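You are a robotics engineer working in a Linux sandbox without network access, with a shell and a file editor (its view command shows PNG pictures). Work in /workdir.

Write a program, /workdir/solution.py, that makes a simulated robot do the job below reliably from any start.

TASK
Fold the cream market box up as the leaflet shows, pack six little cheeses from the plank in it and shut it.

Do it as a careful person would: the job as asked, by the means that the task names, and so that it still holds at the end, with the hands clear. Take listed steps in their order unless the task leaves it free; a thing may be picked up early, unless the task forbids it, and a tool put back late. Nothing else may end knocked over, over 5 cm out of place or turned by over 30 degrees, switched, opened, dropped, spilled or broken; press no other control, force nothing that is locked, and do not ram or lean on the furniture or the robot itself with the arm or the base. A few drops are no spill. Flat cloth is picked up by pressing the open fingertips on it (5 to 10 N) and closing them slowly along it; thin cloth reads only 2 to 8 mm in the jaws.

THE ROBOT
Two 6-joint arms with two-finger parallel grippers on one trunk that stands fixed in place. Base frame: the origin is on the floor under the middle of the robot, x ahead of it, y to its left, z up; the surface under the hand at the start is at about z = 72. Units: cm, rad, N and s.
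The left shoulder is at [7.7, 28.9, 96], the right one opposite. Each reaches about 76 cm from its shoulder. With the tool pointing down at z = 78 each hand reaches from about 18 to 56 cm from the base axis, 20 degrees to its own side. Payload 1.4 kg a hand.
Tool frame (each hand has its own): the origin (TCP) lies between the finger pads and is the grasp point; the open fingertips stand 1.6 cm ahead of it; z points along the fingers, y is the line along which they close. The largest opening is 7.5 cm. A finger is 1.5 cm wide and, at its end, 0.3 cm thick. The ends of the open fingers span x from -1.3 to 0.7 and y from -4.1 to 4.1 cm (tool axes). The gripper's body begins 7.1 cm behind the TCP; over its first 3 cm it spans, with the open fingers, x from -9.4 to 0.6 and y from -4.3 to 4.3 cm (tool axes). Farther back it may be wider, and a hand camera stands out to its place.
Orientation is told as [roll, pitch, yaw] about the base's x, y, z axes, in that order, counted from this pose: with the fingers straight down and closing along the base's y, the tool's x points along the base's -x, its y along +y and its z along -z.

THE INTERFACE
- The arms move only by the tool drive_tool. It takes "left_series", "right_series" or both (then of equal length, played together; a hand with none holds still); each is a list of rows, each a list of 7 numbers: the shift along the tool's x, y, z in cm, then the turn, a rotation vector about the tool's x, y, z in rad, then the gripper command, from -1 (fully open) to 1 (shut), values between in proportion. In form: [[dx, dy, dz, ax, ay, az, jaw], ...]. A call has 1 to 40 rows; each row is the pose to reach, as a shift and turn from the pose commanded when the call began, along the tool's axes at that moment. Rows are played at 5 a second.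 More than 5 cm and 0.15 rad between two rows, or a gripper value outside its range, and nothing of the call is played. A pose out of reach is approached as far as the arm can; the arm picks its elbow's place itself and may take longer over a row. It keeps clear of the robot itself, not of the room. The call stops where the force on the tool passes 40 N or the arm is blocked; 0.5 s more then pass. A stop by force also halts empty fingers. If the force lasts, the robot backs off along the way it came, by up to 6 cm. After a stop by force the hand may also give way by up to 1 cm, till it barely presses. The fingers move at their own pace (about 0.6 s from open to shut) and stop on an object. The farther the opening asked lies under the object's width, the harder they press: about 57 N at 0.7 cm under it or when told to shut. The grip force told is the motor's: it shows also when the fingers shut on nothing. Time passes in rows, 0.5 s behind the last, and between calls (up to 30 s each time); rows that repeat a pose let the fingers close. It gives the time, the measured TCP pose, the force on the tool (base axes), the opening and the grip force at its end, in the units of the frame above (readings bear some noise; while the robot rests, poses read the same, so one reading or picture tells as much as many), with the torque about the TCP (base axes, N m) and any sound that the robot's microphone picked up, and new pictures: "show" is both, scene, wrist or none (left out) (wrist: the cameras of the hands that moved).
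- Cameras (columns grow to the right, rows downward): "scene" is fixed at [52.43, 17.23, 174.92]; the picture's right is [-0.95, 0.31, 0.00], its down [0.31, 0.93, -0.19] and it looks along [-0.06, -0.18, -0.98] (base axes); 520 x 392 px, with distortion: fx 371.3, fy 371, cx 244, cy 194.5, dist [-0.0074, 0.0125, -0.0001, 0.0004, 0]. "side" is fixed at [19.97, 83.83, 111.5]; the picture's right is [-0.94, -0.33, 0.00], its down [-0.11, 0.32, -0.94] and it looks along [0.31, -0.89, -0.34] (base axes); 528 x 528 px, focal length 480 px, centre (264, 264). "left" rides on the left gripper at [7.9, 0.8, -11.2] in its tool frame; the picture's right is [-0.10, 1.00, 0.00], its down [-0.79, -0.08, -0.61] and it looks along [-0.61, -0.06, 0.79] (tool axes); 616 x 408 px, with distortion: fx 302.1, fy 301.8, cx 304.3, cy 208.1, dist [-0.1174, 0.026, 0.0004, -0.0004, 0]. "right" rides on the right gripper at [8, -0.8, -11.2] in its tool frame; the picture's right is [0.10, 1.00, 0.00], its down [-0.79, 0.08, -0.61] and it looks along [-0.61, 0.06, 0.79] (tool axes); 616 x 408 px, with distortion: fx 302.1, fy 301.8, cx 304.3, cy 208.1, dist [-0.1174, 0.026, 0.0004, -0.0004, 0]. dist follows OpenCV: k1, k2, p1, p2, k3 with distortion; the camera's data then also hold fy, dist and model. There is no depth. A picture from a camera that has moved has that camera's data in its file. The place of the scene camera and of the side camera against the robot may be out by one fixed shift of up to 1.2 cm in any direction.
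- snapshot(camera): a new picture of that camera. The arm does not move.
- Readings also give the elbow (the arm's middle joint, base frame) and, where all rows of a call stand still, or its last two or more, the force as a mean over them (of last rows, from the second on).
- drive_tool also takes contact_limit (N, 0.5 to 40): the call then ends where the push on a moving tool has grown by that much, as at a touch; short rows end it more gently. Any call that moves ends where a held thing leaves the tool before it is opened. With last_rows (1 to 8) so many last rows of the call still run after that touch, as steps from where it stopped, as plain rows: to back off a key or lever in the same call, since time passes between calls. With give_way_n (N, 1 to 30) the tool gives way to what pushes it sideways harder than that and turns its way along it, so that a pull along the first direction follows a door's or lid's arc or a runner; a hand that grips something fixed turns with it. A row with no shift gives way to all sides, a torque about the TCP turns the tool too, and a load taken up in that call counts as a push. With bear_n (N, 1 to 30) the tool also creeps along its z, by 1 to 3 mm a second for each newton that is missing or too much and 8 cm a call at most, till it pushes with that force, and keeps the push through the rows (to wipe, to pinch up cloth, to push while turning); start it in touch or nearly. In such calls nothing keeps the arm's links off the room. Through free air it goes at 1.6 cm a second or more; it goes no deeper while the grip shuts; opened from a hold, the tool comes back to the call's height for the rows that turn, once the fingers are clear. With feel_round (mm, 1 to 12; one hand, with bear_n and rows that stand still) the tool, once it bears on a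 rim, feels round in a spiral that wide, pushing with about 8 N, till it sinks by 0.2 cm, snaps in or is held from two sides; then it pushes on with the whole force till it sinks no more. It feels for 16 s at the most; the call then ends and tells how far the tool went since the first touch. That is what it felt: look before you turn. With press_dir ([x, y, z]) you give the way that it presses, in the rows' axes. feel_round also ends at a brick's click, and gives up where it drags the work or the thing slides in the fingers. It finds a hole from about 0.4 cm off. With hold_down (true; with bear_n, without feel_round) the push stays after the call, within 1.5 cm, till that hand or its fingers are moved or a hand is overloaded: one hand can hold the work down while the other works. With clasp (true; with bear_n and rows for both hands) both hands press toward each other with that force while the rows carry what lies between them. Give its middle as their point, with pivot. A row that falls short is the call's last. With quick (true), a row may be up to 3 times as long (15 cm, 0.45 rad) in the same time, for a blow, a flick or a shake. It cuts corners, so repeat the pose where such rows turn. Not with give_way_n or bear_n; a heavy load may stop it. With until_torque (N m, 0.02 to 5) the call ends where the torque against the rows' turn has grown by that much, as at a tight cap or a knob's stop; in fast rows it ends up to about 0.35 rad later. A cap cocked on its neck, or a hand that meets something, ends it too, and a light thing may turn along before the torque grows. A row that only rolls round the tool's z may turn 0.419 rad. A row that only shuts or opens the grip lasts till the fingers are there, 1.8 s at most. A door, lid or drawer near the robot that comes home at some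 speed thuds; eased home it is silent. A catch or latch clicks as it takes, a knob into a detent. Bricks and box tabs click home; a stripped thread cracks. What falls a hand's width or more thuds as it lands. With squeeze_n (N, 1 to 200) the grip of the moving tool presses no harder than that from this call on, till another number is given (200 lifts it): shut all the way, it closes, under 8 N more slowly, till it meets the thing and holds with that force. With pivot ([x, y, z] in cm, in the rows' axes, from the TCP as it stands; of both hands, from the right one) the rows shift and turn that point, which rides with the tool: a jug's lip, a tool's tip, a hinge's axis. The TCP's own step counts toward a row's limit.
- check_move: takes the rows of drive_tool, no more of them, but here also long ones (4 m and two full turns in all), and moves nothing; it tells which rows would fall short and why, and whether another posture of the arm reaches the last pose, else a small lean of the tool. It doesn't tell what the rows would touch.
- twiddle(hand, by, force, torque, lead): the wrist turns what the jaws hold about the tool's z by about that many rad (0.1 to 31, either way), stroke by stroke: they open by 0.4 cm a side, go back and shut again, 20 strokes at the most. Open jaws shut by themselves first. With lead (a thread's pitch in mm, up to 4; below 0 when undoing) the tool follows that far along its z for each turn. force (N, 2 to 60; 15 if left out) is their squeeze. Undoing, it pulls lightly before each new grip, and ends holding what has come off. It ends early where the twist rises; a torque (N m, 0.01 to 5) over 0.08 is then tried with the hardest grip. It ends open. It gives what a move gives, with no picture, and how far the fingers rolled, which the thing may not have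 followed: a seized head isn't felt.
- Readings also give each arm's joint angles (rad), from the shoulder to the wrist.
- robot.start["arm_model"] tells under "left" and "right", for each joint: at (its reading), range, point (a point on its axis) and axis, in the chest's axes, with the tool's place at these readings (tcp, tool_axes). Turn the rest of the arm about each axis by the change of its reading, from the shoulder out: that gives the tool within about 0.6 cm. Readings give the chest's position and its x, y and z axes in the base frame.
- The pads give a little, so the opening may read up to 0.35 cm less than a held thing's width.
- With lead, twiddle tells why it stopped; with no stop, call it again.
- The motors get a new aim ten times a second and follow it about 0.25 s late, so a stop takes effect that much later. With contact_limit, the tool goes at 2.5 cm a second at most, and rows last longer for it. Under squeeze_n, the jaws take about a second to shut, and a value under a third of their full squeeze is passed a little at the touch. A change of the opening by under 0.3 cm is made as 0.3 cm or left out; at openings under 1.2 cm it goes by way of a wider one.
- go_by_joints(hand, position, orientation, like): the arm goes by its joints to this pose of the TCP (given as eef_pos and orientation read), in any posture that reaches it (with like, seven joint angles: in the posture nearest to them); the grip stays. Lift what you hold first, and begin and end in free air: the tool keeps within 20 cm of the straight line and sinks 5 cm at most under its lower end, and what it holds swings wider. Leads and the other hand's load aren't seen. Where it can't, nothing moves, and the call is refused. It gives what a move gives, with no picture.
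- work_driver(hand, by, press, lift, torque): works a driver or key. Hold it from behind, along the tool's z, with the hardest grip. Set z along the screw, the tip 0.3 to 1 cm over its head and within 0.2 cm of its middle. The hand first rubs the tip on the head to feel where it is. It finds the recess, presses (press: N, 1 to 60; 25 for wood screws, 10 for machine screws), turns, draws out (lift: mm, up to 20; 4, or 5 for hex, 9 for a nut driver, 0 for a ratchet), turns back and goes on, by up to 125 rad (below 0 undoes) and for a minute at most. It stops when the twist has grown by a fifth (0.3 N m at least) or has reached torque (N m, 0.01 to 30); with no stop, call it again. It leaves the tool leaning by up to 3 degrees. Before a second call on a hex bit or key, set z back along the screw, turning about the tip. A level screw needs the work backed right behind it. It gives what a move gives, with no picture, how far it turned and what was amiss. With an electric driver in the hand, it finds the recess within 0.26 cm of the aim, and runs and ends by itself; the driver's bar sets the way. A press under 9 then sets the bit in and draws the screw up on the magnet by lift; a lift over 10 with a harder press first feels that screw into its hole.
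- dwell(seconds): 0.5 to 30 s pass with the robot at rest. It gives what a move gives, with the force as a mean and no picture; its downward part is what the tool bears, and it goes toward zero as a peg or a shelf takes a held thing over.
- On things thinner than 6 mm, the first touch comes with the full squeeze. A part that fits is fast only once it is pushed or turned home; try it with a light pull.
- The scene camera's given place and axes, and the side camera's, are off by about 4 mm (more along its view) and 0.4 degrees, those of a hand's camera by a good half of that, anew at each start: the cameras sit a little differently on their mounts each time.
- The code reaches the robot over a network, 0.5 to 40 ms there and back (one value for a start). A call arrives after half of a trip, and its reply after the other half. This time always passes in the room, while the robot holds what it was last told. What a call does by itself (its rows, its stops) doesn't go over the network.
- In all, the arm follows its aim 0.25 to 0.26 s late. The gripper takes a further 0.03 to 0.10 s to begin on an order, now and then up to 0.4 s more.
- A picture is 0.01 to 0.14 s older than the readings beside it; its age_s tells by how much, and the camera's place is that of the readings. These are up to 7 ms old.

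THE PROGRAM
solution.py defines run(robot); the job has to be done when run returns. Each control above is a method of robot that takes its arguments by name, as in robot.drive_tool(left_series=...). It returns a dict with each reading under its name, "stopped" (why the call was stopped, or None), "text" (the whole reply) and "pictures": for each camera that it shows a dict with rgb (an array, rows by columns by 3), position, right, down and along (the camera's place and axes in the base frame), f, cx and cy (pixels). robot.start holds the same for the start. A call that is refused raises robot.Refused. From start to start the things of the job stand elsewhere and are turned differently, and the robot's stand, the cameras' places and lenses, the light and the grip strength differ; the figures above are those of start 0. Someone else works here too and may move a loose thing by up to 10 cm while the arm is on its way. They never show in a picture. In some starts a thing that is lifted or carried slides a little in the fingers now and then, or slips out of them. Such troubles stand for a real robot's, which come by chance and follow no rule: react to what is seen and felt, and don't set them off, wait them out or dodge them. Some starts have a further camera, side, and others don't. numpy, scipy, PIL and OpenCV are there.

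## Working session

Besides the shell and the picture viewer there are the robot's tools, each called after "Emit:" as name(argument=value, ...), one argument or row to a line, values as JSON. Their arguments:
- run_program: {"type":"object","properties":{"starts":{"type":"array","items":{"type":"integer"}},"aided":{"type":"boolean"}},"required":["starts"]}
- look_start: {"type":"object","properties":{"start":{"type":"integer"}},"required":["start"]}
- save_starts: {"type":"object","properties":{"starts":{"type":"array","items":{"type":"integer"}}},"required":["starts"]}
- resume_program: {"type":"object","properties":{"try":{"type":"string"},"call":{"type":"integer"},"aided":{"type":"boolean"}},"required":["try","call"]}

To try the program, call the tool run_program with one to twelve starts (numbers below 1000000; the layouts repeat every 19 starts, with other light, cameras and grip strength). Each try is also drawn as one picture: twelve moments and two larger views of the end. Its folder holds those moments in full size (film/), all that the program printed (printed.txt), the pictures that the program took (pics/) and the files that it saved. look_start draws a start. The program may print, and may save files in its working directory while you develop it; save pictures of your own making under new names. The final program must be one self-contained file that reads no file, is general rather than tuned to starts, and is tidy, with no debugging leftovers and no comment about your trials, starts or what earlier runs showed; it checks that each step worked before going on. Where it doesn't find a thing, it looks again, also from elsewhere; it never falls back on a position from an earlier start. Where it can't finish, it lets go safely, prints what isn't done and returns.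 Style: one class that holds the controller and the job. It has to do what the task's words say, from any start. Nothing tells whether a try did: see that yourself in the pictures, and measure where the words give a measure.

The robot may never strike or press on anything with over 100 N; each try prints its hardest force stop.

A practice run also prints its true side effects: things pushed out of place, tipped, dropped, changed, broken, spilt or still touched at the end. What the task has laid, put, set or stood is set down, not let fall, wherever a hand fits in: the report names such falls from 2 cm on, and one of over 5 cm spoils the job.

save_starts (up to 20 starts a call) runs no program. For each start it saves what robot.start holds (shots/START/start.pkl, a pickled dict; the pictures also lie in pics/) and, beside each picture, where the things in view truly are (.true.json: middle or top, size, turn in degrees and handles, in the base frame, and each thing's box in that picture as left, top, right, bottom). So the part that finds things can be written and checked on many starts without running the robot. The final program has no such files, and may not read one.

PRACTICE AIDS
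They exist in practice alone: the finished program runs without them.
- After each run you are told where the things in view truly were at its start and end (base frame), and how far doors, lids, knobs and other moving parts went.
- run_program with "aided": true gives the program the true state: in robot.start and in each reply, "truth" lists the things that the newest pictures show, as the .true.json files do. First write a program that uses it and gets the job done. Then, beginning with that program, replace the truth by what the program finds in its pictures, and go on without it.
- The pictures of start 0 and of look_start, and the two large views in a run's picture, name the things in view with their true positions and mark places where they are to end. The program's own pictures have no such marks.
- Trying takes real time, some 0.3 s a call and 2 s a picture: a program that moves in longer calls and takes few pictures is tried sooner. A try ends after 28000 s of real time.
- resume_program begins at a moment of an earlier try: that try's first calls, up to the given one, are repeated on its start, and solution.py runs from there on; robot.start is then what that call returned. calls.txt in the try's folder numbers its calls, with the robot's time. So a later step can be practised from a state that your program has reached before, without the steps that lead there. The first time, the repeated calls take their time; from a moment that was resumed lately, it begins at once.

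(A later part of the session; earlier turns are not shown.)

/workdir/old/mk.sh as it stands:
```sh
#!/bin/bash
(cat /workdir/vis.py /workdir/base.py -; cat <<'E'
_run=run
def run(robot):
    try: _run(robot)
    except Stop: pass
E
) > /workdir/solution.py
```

View /workdir/tmp/t.png

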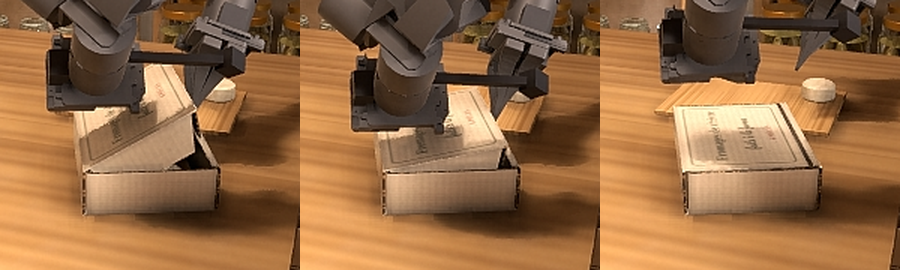

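```bash
cd /workdir && ls && cat p_head.py && cat p_motion.py
```

```text
cam.py
clear.py
crop.py
dev.py
dry.py
kin.py
lg
lib.py
mk.sh
old
p_head.py
p_job.py
p_motion.py
pics
runs
shots
solution.py
start0
tile.py
tmp
vis.py
"""Folds the market box from its flat blank, packs six cheeses and shuts it.

Lengths are in cm and angles in degrees, joint angles in rad. The box frame has
its origin on the table under the middle of the floor, u toward the lid, v to
the left and z up. Panels are described where they lie in the flat blank.
"""
from collections import namedtuple

import cv2
import numpy as np
from scipy.spatial.transform import Rotation

HANDS = ("left", "right")
TABLE = 72.0
CARD = 0.3
OPEN = 7.5
TIP = (0.0, 0.0, 1.6)
DOWN = np.diag([-1.0, 1.0, -1.0])
JOINTS = [0, 1, 3, 4, 5, 6]
STIFFNESS = np.array([80.0, 80.0, 80.0, 12.0, 12.0, 10.0])
FLEX = np.radians([0.0, 0.0, 0.0, 1.1, 1.0, 1.0])

# A place for a hand: its point `tip` (tool axes) at `point`, pushing with `force`.
Way = namedtuple("Way", "point turn width tip force", defaults=(None, TIP, (0, 0, 0)))
Panel = namedtuple("Panel", "parent pivot axis outline")


def mirrored(outline):
    return [(u, -v) for u, v in outline]


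def whole(half):
    return half + mirrored(half)[::-1]


SIDE = [(-6.8, 9.65), (6.8, 9.65), (6.8, 14.52), (-6.8, 14.52)]
FRONT_EAR = [(-6.8, 9.95), (-12.75, 9.95), (-12.75, 13.25), (-10.8, 14.3), (-6.8, 14.3)]
BACK_EAR = [(6.8, 9.95), (12.6, 9.95), (12.6, 13.25), (10.7, 14.3), (6.8, 14.3)]
WING = [(12.7, 9.2), (24.65, 9.2), (23.25, 13.25), (17.2, 13.25), (14.9, 11.98), (13.37, 10.58)]
INNER = [(-17.45, 3.7), (-17.75, 3.8), (-17.75, 6.8), (-17.45, 6.9), (-17.45, 9.1), (-12.75, 9.35)]
PANELS = {
    "floor": Panel(None, None, None, whole([(-7.15, 9.65), (7.15, 9.65)])),
    "left side": Panel("floor", (0, 9.65), (1, 0, 0), SIDE),
    "right side": Panel("floor", (0, -9.65), (-1, 0, 0), mirrored(SIDE)),
    "left front ear": Panel("left side", (-6.8, 0), (0, 1, 0), FRONT_EAR),
    "right front ear": Panel("right side", (-6.8, 0), (0, 1, 0), mirrored(FRONT_EAR)),
    "left back ear": Panel("left side", (6.8, 0), (0, -1, 0), BACK_EAR),
    "right back ear": Panel("right side", (6.8, 0), (0, -1, 0), mirrored(BACK_EAR)),
    "front wall": Panel("floor", (-7.15, 0), (0, 1, 0), whole([(-12.05, 9.65), (-7.15, 9.65)])),
    "wall top": Panel("front wall", (-12.05, 0), (0, 1, 0), whole([(-12.75, 9.35), (-12.05, 9.35)])),
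    "inner wall": Panel("wall top", (-12.75, 0), (0, 1, 0), whole(INNER)),
    "back wall": Panel("floor", (7.15, 0), (0, -1, 0), whole([(7.15, 9.65), (12.1, 9.65)])),
    "lid": Panel("back wall", (12.1, 0), (0, -1, 0), whole([(12.1, 9.2), (25.35, 9.2)])),
    "left lid wing": Panel("lid", (0, 9.2), (1, 0, 0), WING),
    "right lid wing": Panel("lid", (0, -9.2), (-1, 0, 0), mirrored(WING)),
    "lid flap": Panel("lid", (25.35, 0), (0, -1, 0), whole([(25.35, 8.65), (29.5, 7.45)])),
}


def spin(vector):
    """Matrix of a rotation vector in rad."""
    angle = np.sqrt(np.dot(vector, vector))
    if angle < 1e-12:
        return np.eye(3)
    x, y, z = np.asarray(vector) / angle
    cross = np.array([[0, -z, y], [z, 0, -x], [-y, x, 0]])
    return np.eye(3) + np.sin(angle) * cross + (1 - np.cos(angle)) * cross @ cross


def unspin(matrix):
    return Rotation.from_matrix(matrix).as_rotvec()


def rx(angle):
    return spin([np.radians(angle), 0, 0])


def ry(angle):
    return spin([0, np.radians(angle), 0])


def rz(angle):
    return spin([0, 0, np.radians(angle)])


def lean(azimuth, tilt, roll=0.0):
    """Tool turn: rolled about the vertical, then tilted to point toward the azimuth."""
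    return rz(azimuth) @ ry(-tilt) @ rz(roll - azimuth) @ DOWN


def sweep(start, end, step=10.0):
    """Values after start up to end, at most a step apart."""
    count = max(1, int(np.ceil(abs(end - start) / step)))
    return np.linspace(start, end, count + 1)[1:]


def panel_frames(angles):
    """Turn and shift that take each panel from the flat blank to the box frame."""
    frames = {}
    for name, panel in PANELS.items():
        if panel.parent is None:
            frames[name] = (np.eye(3), np.array([0, 0, CARD / 2]))
            continue
        turn, shift = frames[panel.parent]
        fold = spin(np.radians(angles[name]) * np.array(panel.axis, float))
        pivot = np.array([*panel.pivot, 0.0])
        frames[name] = (turn @ fold, shift + turn @ (pivot - fold @ pivot))
    return frames


class Failed(Exception):
    """A step could not be done."""


class BoxPacker:
    def __init__(self, robot):
        self.robot = robot
        self.reply = robot.start
        self.arms = {hand: self.arm_model(robot.start, hand) for hand in HANDS}
        self.offsets = {hand: np.zeros(6) for hand in HANDS}
        self.mounts = {hand: np.zeros(3) for hand in HANDS}
        self.origin = np.array([0.0, 0.0, TABLE])
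        self.yaw = 0.0
        self.angles = {name: 0.0 for name in PANELS if name != "floor"}
        self.widths = {hand: OPEN for hand in HANDS}
        self.commands, self.goals = {}, {}
        for hand in HANDS:
            self.resync(hand)

    # ------------------------------------------------------------ kinematics

    @staticmethod
    def arm_model(start, hand):
        model = start["arm_model"][hand]
        chest = np.array(start["chest position"], float)
        axes = np.array(model["axis"], float)[JOINTS]
        left, _, right = np.linalg.svd(np.array(model["tool_axes"]).T)
        return {"at": np.array(model["at"])[JOINTS], "range": np.array(model["range"])[JOINTS],
                "points": np.array(model["point"])[JOINTS] + chest,
                "axes": axes / np.linalg.norm(axes, axis=1)[:, None],
                "tcp": np.array(model["tcp"]) + chest, "turn": left @ right}

    def forward(self, hand, joints):
        """Place and turn of the TCP, and a point and the axis of each joint."""
        arm = self.arms[hand]
        turn, shift, points, axes = np.eye(3), np.zeros(3), [], []
        for point, axis, angle in zip(arm["points"], arm["axes"], joints - arm["at"]):
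            points.append(turn @ point + shift)
            axes.append(turn @ axis)
            step = spin(axis * angle)
            shift = shift + turn @ (point - step @ point)
            turn = turn @ step
        return turn @ arm["tcp"] + shift, turn @ arm["turn"], np.array(points), np.array(axes)

    def inverse(self, hand, place, turn, joints):
        """Joint angles for a pose, near the given ones, and how far they fall short."""
        limits = self.arms[hand]["range"] + self.offsets[hand][:, None]
        for _ in range(40):
            at, now, points, axes = self.forward(hand, joints)
            error = np.r_[place - at, 20 * unspin(turn @ now.T)]
            if np.linalg.norm(error) < 0.05:
                break
            jacobian = np.vstack([np.cross(axes, at - points).T, 20 * axes.T])
            step = np.linalg.solve(jacobian.T @ jacobian + np.eye(6), jacobian.T @ error)
            step *= min(1.0, 0.4 / np.abs(step).max())
            joints = np.clip(joints + step, limits[:, 0], limits[:, 1])
        return joints, np.linalg.norm(error)

    def joint_errors(self, hand, joints):
        """True joint angles less those read: fixed offsets and the sag of the wrist."""
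        place, turn, points, axes = self.forward(hand, joints)
        torque = np.cross(place - 12 * turn[:, 2] - points, [0, 0, -0.0785])
        torque[3] += np.cross(points[4] - points[3], [0, 0, -0.039])
        return self.offsets[hand] + FLEX * (torque * axes).sum(1)

    def displaced(self, hand, place, turn, joints, change):
        """A pose as it is after the joints have moved by a small change."""
        before, after = self.forward(hand, joints), self.forward(hand, joints + change)
        return place + after[0] - before[0], after[1] @ before[1].T @ turn

    def joints(self, hand):
        return np.array(self.reply[hand + "_joint angles"])[JOINTS]

    def reading(self, hand):
        turn = Rotation.from_euler("xyz", self.reply[hand + "_orientation"]).as_matrix() @ DOWN
        return np.array(self.reply[hand + "_eef_pos"], float), turn

    def pose(self, hand):
        """Where the TCP truly is, as far as known."""
        joints = self.joints(hand)
        return self.displaced(hand, *self.reading(hand), joints, self.joint_errors(hand, joints))

    def to_world(self, point):
        return self.origin + rz(self.yaw) @ np.asarray(point, float)

    def to_box(self, point):
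        return rz(self.yaw).T @ (np.asarray(point, float) - self.origin)

    def where(self, hand, tip=TIP):
        """A point of the tool in the box frame."""
        place, turn = self.pose(hand)
        return self.to_box(place + turn @ np.array(tip, float))

    # ---------------------------------------------------------------- motion

    def resync(self, hand):
        self.commands[hand] = self.reading(hand)
        self.goals[hand] = (*self.pose(hand), np.zeros(3), np.zeros(3))

    def fixed(self, point, turn, width=None):
        """A way given in the base frame."""
        return Way(self.to_box(point), rz(self.yaw).T @ turn, width)

    def plan(self, hand, ways, step, swing, trim):
        """Rows through the ways: the true pose meant, its command and the opening."""
        place, turn, force, lead = self.goals[hand][:3] + (self.goals[hand][3:] or (np.zeros(3),))
        width, joints, rows = self.widths[hand], self.joints(hand), []
        for way in ways:
            tip = np.array(way.tip, float)
            first, last = place + turn @ tip, self.to_world(way.point)
            twist = unspin(turn.T @ rz(self.yaw) @ way.turn)
            push = rz(self.yaw) @ np.array(way.force, float)
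            width = width if way.width is None else way.width
            count = int(np.ceil(max(1, np.linalg.norm(last - first) / step, np.linalg.norm(twist) / swing,
                                    np.linalg.norm(push - force) / 2.5, np.linalg.norm(trim - lead) / 0.6)))
            for part in np.arange(1, count + 1) / count:
                now, point = turn @ spin(twist * part), first + (last - first) * part
                goal = (point - now @ tip, now, force + (push - force) * part, lead + (trim - lead) * part)
                joints, _ = self.inverse(hand, goal[0], now, joints)
                _, _, points, axes = self.forward(hand, joints)
                change = np.cross(axes, point - points) @ goal[2] / 100 * (1 / STIFFNESS + FLEX)
                change -= self.joint_errors(hand, joints)
                rows.append((goal, self.displaced(hand, goal[0] + goal[3], now, joints, change), width))
            place, turn, force, lead = goal
        return rows

    def series(self, hand, rows):
        place, turn = self.commands[hand]
        return [[*map(float, turn.T @ (p - place)), *map(float, unspin(turn.T @ t)),
                 float(np.clip(1 - 2 * width / OPEN, -1, 1))] for _, (p, t), width in rows]

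    def move(self, left=None, right=None, step=3.0, swing=0.11, trims=None, **options):
        """Takes the hands through their ways together. Tells whether they went all the way."""
        plans = {hand: self.plan(hand, ways, step, swing, (trims or {}).get(hand, np.zeros(3)))
                 for hand, ways in zip(HANDS, (left, right)) if ways}
        length = max(map(len, plans.values()))
        for first in range(0, length, 40):
            parts = {hand: (rows + rows[-1:] * (length - len(rows)))[first:first + 40]
                     for hand, rows in plans.items()}
            self.call("drive_tool", **{hand + "_series": self.series(hand, rows)
                                       for hand, rows in parts.items()}, **options)
            for hand, rows in parts.items():
                self.goals[hand], self.commands[hand], self.widths[hand] = rows[-1]
            if self.reply["stopped"] or "out of reach" in self.reply["text"]:
                for hand in parts:
                    self.resync(hand)
                return False
        return True

    def strive(self, trims, along, rounds=3, within=0.35, **ways):
        """Moves, then leads the commands by what a load keeps the hands short along a direction."""
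        self.move(**ways, step=0.8, trims=trims)
        for _ in range(rounds):
            misses = {hand: (way[-1].point - self.where(hand, way[-1].tip)) @ along for hand, way in ways.items()}
            if max(map(abs, misses.values())) < within:
                break
            for hand, miss in misses.items():
                trims[hand] = np.clip(trims.get(hand, 0) + miss * rz(self.yaw) @ along, -4, 4)
            self.move(**{hand: way[-1:] for hand, way in ways.items()}, step=0.8, trims=trims)

    def here(self, hand):
        """The way at which a hand is now."""
        return Way(self.where(hand), rz(-self.yaw) @ self.pose(hand)[1])

    def call(self, control, **arguments):
        self.reply = getattr(self.robot, control)(**arguments)

    def on_panel(self, name, spot, heading, side, angles=None, width=None, back=0.0):
        """The way that has the fingers flat on both faces of a panel.

        The fingertips are at the spot, or so far back from it, and point toward the heading, both
        as in the flat blank. The camera is to the left (side 1) or right (-1) of the heading.
        """
        turn, shift = panel_frames({**self.angles, **(angles or {})})[name]
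        along, camera = rz(heading)[:, 0], side * rz(heading)[:, 1]
        point = turn @ (np.array([*spot, 0.0]) - back * along) + shift
        return Way(point, turn @ np.column_stack([camera, np.cross(along, camera), along]), width)
```

```bash
cd /workdir && cat p_job.py && cat tmp/pack.txt && cat mk.sh
```

```text
    # ------------------------------------------------------------------- job

    def pin_and_lift(self):
        thumb = (-0.6, -3.75, 1.6)
        pin, start = lean(-90, 15, -90), rz(12) @ rx(15) @ DOWN
        self.move([Way((0, 10.6, 8), pin, 0)], [Way((0, -15.8, 8), start, OPEN, thumb)])
        self.move([Way((0, 10.6, 1.2), pin), Way((0, 10.6, 0.5), pin, force=(0, 0, -3)),
                   Way((0, 10.6, 0.5), pin, force=(0, -3, -13))],
                  [Way((0, -15.5, 1.5), start, tip=thumb)], step=1.5)
        self.move(right=[Way((0, -15.5, -0.9), start, tip=thumb), Way((0, -13.2, -0.7), start, tip=thumb),
                         Way((0, -14.5, 0), start, tip=thumb, force=(0, 7.5, -3))], step=0.7)

        def arc(angle, turn, push, radius=24.2):
            along = rx(-angle)[:, 1]
            return Way((0, 9.65, 0) - radius * along, turn @ DOWN, tip=thumb, force=push * along)

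        self.move(right=[arc(7, rz(12) @ rx(15), 7.5), arc(11, rz(12) @ rx(15) @ ry(-30), 6.5),
                         arc(13, rz(-10) @ rx(35) @ ry(-30), 5.5), arc(13, rx(55) @ ry(-25), 3),
                         arc(10, rx(55) @ ry(-25), 0, 21.0)], step=1.2)

    def side_grip(self, hand, angle, width=None, back=0.0, lift=0.0, u=0.0, tilt=30):
        sign = 1 if hand == "left" else -1
        name = hand + " side"
        way = self.on_panel(name, (u, sign * 11.05), sign * (tilt - 90), -sign, {name: angle}, width, back)
        return way._replace(point=way.point + (0, 0, lift))

    @staticmethod
    def tipped(way, pivot, turn):
        """A way that rides with the box as this is turned about a point."""
        return way._replace(point=pivot + turn @ (way.point - np.array(pivot, float)), turn=turn @ way.turn)

    def act(self, hand, ways, **options):
        return self.move(**{hand: ways}, **options)

    def crease_side(self, hand, start):
        self.act(hand, [self.side_grip(hand, a, lift=-0.7) for a in sweep(start, 142)], step=1, tag='over')
        self.wait(12)
        self.act(hand, [self.side_grip(hand, a, lift=-0.3) for a in sweep(142, 88)], step=1)
        self.angles[hand + " side"] = 86

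    def fold_ear(self, hand, end, first, final=140):
        sign = 1 if hand == "left" else -1
        name, side = hand + (" back ear" if end > 0 else " front ear"), hand + " side"

        def grip(angle, wall=72, width=None, back=0.0):
            return self.on_panel(name, (end * 10.0, sign * 12.0), -sign * 90, -sign * end,
                                 {name: angle, side: wall}, width, back)

        start = grip(first, 72, 4.5)
        over = grip(0, self.angles[side]).point
        self.act(hand, [start._replace(point=over + (0, 0, 6))])
        self.act(hand, [start._replace(point=over)], step=1.5)
        self.act(hand, [grip(first, 68, 0)] * 5, squeeze_n=30, tag='pinch')
        self.act(hand, [grip(a) for a in sweep(first, final, 6)], step=1, tag='over')
        self.wait(10)
        self.act(hand, [grip(a) for a in sweep(final, 88, 6)], step=1, tag='back')
        self.act(hand, [grip(88, 74, 3.0)] * 3 + [grip(88, 74, 3.0, 6)], step=1.5, tag='off')

    def take_side(self, hand, u=0.0, tilt=30):
        rest = self.angles[hand + " side"]
        self.act(hand, [self.side_grip(hand, rest, 3.5, back=1, lift=6, u=u, tilt=tilt)])
        self.act(hand, [self.side_grip(hand, rest, 3.5, u=u, tilt=tilt)], step=1.5)
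        self.act(hand, [self.side_grip(hand, rest, 0, u=u, tilt=tilt)] * 5 + [self.side_grip(hand, 88, u=u, tilt=tilt)], squeeze_n=50, tag='took')

    def leave_side(self, hand, u=0.0, tilt=30):
        self.act(hand, [self.side_grip(hand, 85, 3.0, u=u, tilt=tilt)] * 3 + [self.side_grip(hand, 85, 3.0, back=1, lift=6, u=u, tilt=tilt)], step=1.5)

    def pitch_front(self, top=63):
        grips = {hand: self.side_grip(hand, 88, tilt=-10) for hand in HANDS}

        def ways(hand, angles):
            tipped = [self.tipped(grips[hand], (-7.15, 0, 0), ry(-a)) for a in angles]
            return [way._replace(point=way.point + (a / 5.3, 0, 0)) for way, a in zip(tipped, angles)]

        for part in (sweep(0, 20, 4), sweep(20, top, 4)):
            self.move(*(ways(hand, part) for hand in HANDS), step=2, tag='pitch')
        self.snap('side')
        self.wait(8)
        self.move(*(ways(hand, sweep(top, 0, 4)) for hand in HANDS), step=2, tag='unpitch')

    def roll_front(self, v=-3.0):
        def way(u, z, width, tilt=0.0, outer=0.3, force=(0, 0, 0)):
            return Way((u, v, z), rx(18) @ ry(-tilt) @ rz(90) @ DOWN, width, (0, -width / 2 - outer, 1.6), force)

        def edge(angle, gap=0.0, lift=0.0):
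            sin, cos = np.sin(np.radians(angle)), np.cos(np.radians(angle))
            return way(-7.3 - 10.9 * cos - gap, 10.4 * sin - 1.9 + lift, 0, np.interp(angle, (30, 70), (10, 20)),
                       force=(np.interp(angle, (30, 90), (0, 2.5)), 0, 0))

        def over(angle, reach=4.2):
            sin, cos = np.sin(np.radians(angle)), np.cos(np.radians(angle))
            u = -7.15 + 0.5 * sin + reach * sin - 0.2 * cos + np.interp(angle, (0, 20), (0, 0.5))
            push = np.interp(angle, (0, 20), (2.5, 4.5))
            return way(u, 5.05 + reach * cos + 0.2 * sin, np.interp(angle, (0, 60), (0, 6.0)), np.interp(angle, (0, 70), (20, 0)),
                       0.3, (push * cos, 0, -push * sin))

        def inward(angle, reach=3.6):
            sin, cos = np.sin(np.radians(angle)), np.cos(np.radians(angle))
            u = -6.45 + reach * sin - 0.15 * cos
            width = u + 7.4 + np.interp(angle, (100, 130), (1.4, 0))
            return way(u, 5.0 + reach * cos + 0.15 * sin, width, 0, 0, (0, 0, -np.interp(angle, (100, 125, 150), (6, 8, 4))))

        def grip(z, width, down=0.0, u=-6.8):
            return Way((u, v, z), rx(18) @ rz(90) @ DOWN, width, TIP, (0, 0, -down))

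        start, held = self.angles["front wall"], self.held("left")
        self.move(right=[edge(start, 1.2, 9)])
        self.move(right=[edge(start, 1.2, -0.5)], step=1.5)
        self.move(right=[edge(a) for a in sweep(start, 90, 5)], step=1.2, tag='90')
        self.move(right=[over(a) for a in sweep(0, 70, 8)], step=0.8, tag='t70')
        self.follow("left", held)
        self.move(right=[inward(100)], step=0.8, tag='t100')
        self.follow("left", held)
        self.move(right=[inward(a) for a in sweep(100, 125, 6)], step=0.8, tag='t125')
        self.move(right=[inward(a) for a in sweep(125, 145, 6)], step=0.8, tag='t145')
        self.move(right=[grip(0.7, 3.8, 2.5, -5.4)] * 3, step=0.8, tag='low')
        self.move(right=[grip(0.7, 0, 1)] * 8, squeeze_n=200, tag='shut')
        self.move(right=[grip(0.7, 1.6)] * 3 + [grip(3.5, 1.6)], step=1)
        self.move(right=[grip(3.5, 0)] * 7, squeeze_n=20)
        self.move(right=[grip(2.5, 0, 30), grip(2.5, 0)], tag='drag')
        self.move(right=[grip(2.5, 2.5)] * 3 + [grip(7, 2.5)], step=1.5)
        press = [Way((-6.8, v, z), rx(18) @ rz(45) @ DOWN, 0, TIP, (0, 0, -f)) for z, f in ((7, 0), (5.3, 0), (5.3, 25), (5.3, 0), (8, 0))]
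        self.move(right=press, step=1, tag='press')

    def pitch_back(self, top=72):
        grip = self.side_grip("left", 90, u=2, tilt=48, lift=0.4)

        def ways(angles):
            tipped = [self.tipped(grip, (7.15, 0, 0), ry(a)) for a in angles]
            return [way._replace(point=way.point - (a / 4.0, 0, 0)) for way, a in zip(tipped, angles)]

        for part in (sweep(0, 20, 4), sweep(20, 40, 4), sweep(40, top, 4)):
            self.move(ways(part), step=2, tag='pitch')
        self.wait(10)
        self.move(ways(sweep(top, 0, 4)), step=2, tag='unpitch')

    def held(self, hand):
        place, turn = self.pose(hand)
        return self.where(hand), rz(-self.yaw) @ turn

    def follow(self, hand, held):
        place, turn = self.pose(hand)
        self.yaw += np.degrees(unspin(turn @ (rz(self.yaw) @ held[1]).T)[2])
        self.origin[:2] += (place + turn @ np.array(TIP) - self.to_world(held[0]))[:2]

    def front_grip(self, hand, width=None, lift=0.0, v=5.0, tilt=32):
        sign = 1 if hand == "left" else -1
        return Way((-6.8, sign * v, 2.2 + lift), rx(-sign * tilt) @ rz(-sign * 90) @ DOWN, width)

    def take_front(self, hand):
        self.act(hand, [self.front_grip(hand, 3.8, 7)])
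        self.act(hand, [self.front_grip(hand, 3.8)], step=1.5)
        self.act(hand, [self.front_grip(hand, 0)] * 5, squeeze_n=50, tag='front')

    def leave_front(self, hand):
        self.act(hand, [self.front_grip(hand, 3.5)] * 3 + [self.front_grip(hand, 3.5, 8)], step=1.5)

    LID_GRIPS = {"right lid wing": ((19.5, -11.6), 65, 1, 25), "left lid wing": ((19.5, 11.6), -62, -1, 25),
                 "lid flap": ((27.7, -5.0), -142, -1, 12)}

    def lid_grip(self, name, angle, wall, width=None, back=0.0, lift=0.0):
        spot, heading, side, _ = self.LID_GRIPS[name]
        way = self.on_panel(name, spot, heading, side, {name: angle, "back wall": wall, "lid": 0}, width, back)
        return way._replace(point=way.point + (0, 0, lift))

    def take_lid_part(self, name):
        wall, first = self.angles["back wall"] + 0.7 * self.angles["lid"], self.LID_GRIPS[name][3]
        grip = self.lid_grip(name, first, wall)._replace(point=self.lid_grip(name, 0, wall).point)
        outside = grip._replace(point=self.lid_grip(name, 0, wall, back=4.5).point, width=5.5)
        self.move([outside._replace(point=outside.point + (0, 0, 8))])
        self.move([outside, grip], step=1.5, tag='at')
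        self.move([grip._replace(width=0)] * 6, squeeze_n=50, tag='pinch')
        return wall

    def crease_lid_part(self, name, wall, final):
        first = self.LID_GRIPS[name][3]
        down = [self.lid_grip(name, a, w) for a, w in zip(np.linspace(first, 50, 5), np.linspace(wall, 0, 5))]
        self.move(down, step=1, tag='down')
        self.move([self.lid_grip(name, a, 0, lift=-0.5) for a in sweep(50, final)], step=1, tag='over')
        self.snap('side')
        self.wait(12)
        self.move([self.lid_grip(name, a, 0, lift=-0.2) for a in sweep(final, 0.6 * final)], step=1, tag='back')

    def leave_lid_part(self, name, angle, wall=24):
        self.move([self.lid_grip(name, angle, w) for w in sweep(0, wall, 6)], step=1, tag='up')
        self.move([self.lid_grip(name, angle, wall, 5.5)] * 3 + [self.lid_grip(name, angle, wall, 5.5, 5)], step=1.5, tag='off')
        self.truth()

    def take_cheese(self, centre, pitch=26):
        azimuth = np.degrees(np.arctan2(centre[1] + 30, centre[0] - 6)) + 35
        turn = lean(azimuth, pitch, azimuth)

        def way(height, width=None):
            return self.fixed((*centre[:2], 73.0 + height), turn, width)._replace(tip=(0.1, 0, 1.6))

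        self.move(right=[way(9, OPEN)])
        self.move(right=[way(4), way(0.3)], step=1.5, tag='down')
        self.move(right=[way(0.3, 0)], squeeze_n=5, tag='grip', show='wrist')
        self.move(right=[way(4), way(11)], step=1.5, tag='lift')

    def put_cheese(self, row, column, pitch=26):
        turn = ry(10 if row < 0 else 0) @ lean(90, pitch, 90)

        def way(u, v, z, width=None):
            return Way((u, v, z), turn, width, (0.1, 0, 1.6))

        wall, final, low = (-3.0, -2.5, 1.3) if row < 0 else (3.7, 3.3, 0.9)
        self.move(right=[way(wall, 6.2 * column, 11)])
        self.move(right=[way(wall, 6.2 * column, 6), way(wall, 6.2 * column, low + 1.6)], step=1.2, tag='above')
        self.move(right=[way(final, 5.7 * column, low)], step=0.6, tag='set')
        self.move(right=[way(final, 5.7 * column, low, 5.7)] * 3 + [way(wall, 5.7 * column, 4.5), way(wall, 5.7 * column, 11)], step=1, tag='off')

    @staticmethod
    def on_lid(slope, wall, reach, v):
        """A point on the outside of the lid, so far from its hinge."""
        hinge = np.array([7.15, v, CARD / 2]) + ry(-wall) @ (4.95, 0, 0)
        return hinge + ry(-slope) @ (reach, 0, -CARD / 2)

    def raise_lid(self):
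        def under(slope, wall, reach, v=9.2, tilt=68, drop=0.0):
            return Way(self.on_lid(slope, wall, reach, v) - (0, 0, drop), rx(-tilt) @ DOWN, 0, (0.7, -1.5, -1.8))

        self.move([under(27, 26, 11, 16, drop=-4)])
        self.move([under(27, 26, 11, 15, drop=1.2), under(27, 26, 11, drop=1.2)], step=1.5, tag='under')
        self.move([under(40, 38, 11), under(55, 50, 11), under(72, 64, 11, 8.5, 75)], step=1.2, tag='up')

    def lid_push(self, slope, wall, reach, v=0.0, tilt=45, down=0.0, drag=0.0):
        return Way(self.on_lid(slope, wall, reach, v), rx(-tilt) @ DOWN, 0, (0.4, 0, 1.6), (-drag, 0, -down))

    @staticmethod
    def front_stop(u, z, pitch=30, v=-1.0):
        return Way((u, v, z), rx(35) @ ry(-pitch) @ rz(90) @ DOWN, 0, (0, -0.3, 1.6))

    def carry(self, x, y, yaw, **grips):
        self.origin, self.yaw = np.array([x, y, TABLE]), yaw
        self.move(**{hand: [way] for hand, way in grips.items()}, step=1, tag='carry')
        self.truth()

for pose in((37,11,40),(33,9,5)):
    c.origin,c.yaw=np.array([*pose[:2],TABLE]),pose[2]
    c.move([c.lid_grip(n,92,0)],step=1,tag='carry')
c.leave_lid_part(n,92)
c.move([c.fixed((32,36,95),DOWN)]); c.snap('scene')
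C=sorted([x['centre'] for x in c.cheeses_true]) if not c.mock else [(x,y,74) for x in(36.8,45,53.2) for y in(-9.3,-17.7)]
for p,(row,col) in zip(C,((1,0),(1,1),(1,-1),(-1,0),(-1,1),(-1,-1))):
    c.take_cheese(p); c.truth(); c.put_cheese(row,col)
if not c.mock: c.truth(); log([f1(c.to_box(x['centre'])) for x in c.cheeses_true if x['centre'][1]>-3])
c.hide=('WT','IW','FW','LFE','RFE','LBE','RBE')
c.move(right=[c.front_grip('right',3,8)]); c.move(right=[c.front_grip('right',3,1)],step=1.5)
c.move(right=[c.front_grip('right',0,1)]*5,squeeze_n=50,tag='front')
c.carry(40,10,30,right=c.front_grip('right',0,1))
c.raise_lid()
c.move(right=[c.front_grip('right',3,1)]*3+[c.front_grip('right',3,5)],step=1.5,tag='leave'); c.truth()
S,P=c.front_stop,c.lid_push
c.move(right=[S(-9,8),S(-9,3),S(-7.3,3)],step=1.5,tag='stop')
c.move([P(85,72,10.5,2,72),P(100,82,10,0,65,0,1.5),P(115,88,9,0,55,.5,2)],step=1,tag='115'); c.truth()
c.move([P(130,90,8,0,50,1.5,2),P(148,90,7,0,45,1.5,1)],step=1,tag='150'); c.truth()
def tipat(slope,fold): return c.on_lid(slope,90,13.25,0)+ry(-slope-fold)@(4.15,0,0)
def push(slope,fold,f,pitch=22,gap=0):
    u,_,z=tipat(slope,fold); return S(u-gap,z-1.0,pitch,0)._replace(force=(f,0,0))
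c.move(right=[S(-8.3,3.5),S(-8.8,7,v=0)],step=1,tag='b1')
c.move([P(155,90,7.5,0,48,1.5,1)],step=.6,tag='156')
c.move(right=[push(154,75,0,gap=.7),push(154,75,.3),push(154,88,1),push(154,100,1.5),push(154,107,1.8)],step=.6,tag='push'); c.snap('side')
c.move([P(163,90,7.5,0,48,5,1)],step=.6,tag='d1')
c.move([P(170,90,7.5,0,48,8,1)],step=.6,tag='d2'); c.snap('side')
c.move(right=[S(-8.5,6.3),S(-9,9,v=-12)],step=1,tag='away')
c.move([P(180,90,8,0,45,7,1)],step=.6,tag='d3')
c.wait(12)
c.move([P(180,90,8),P(165,90,8)],step=.6,tag='up1'); c.wait(20)
c.move([P(140,90,10)],step=.6,tag='up2'); c.snap('side')
#!/bin/bash
# usage: ./mk.sh 'Dev args' <<< body using c
cd /workdir
(cat p_head.py p_motion.py; cat p_vision.py 2>/dev/null; cat p_job.py dev.py; echo "def body(c):"; sed 's/^/    /'; cat <<E
def run(robot):
    c=Dev(robot,$1)
    try: body(c)
    except Halt: log('HALT')
    finally: c.finish()
E
) > solution.py
```

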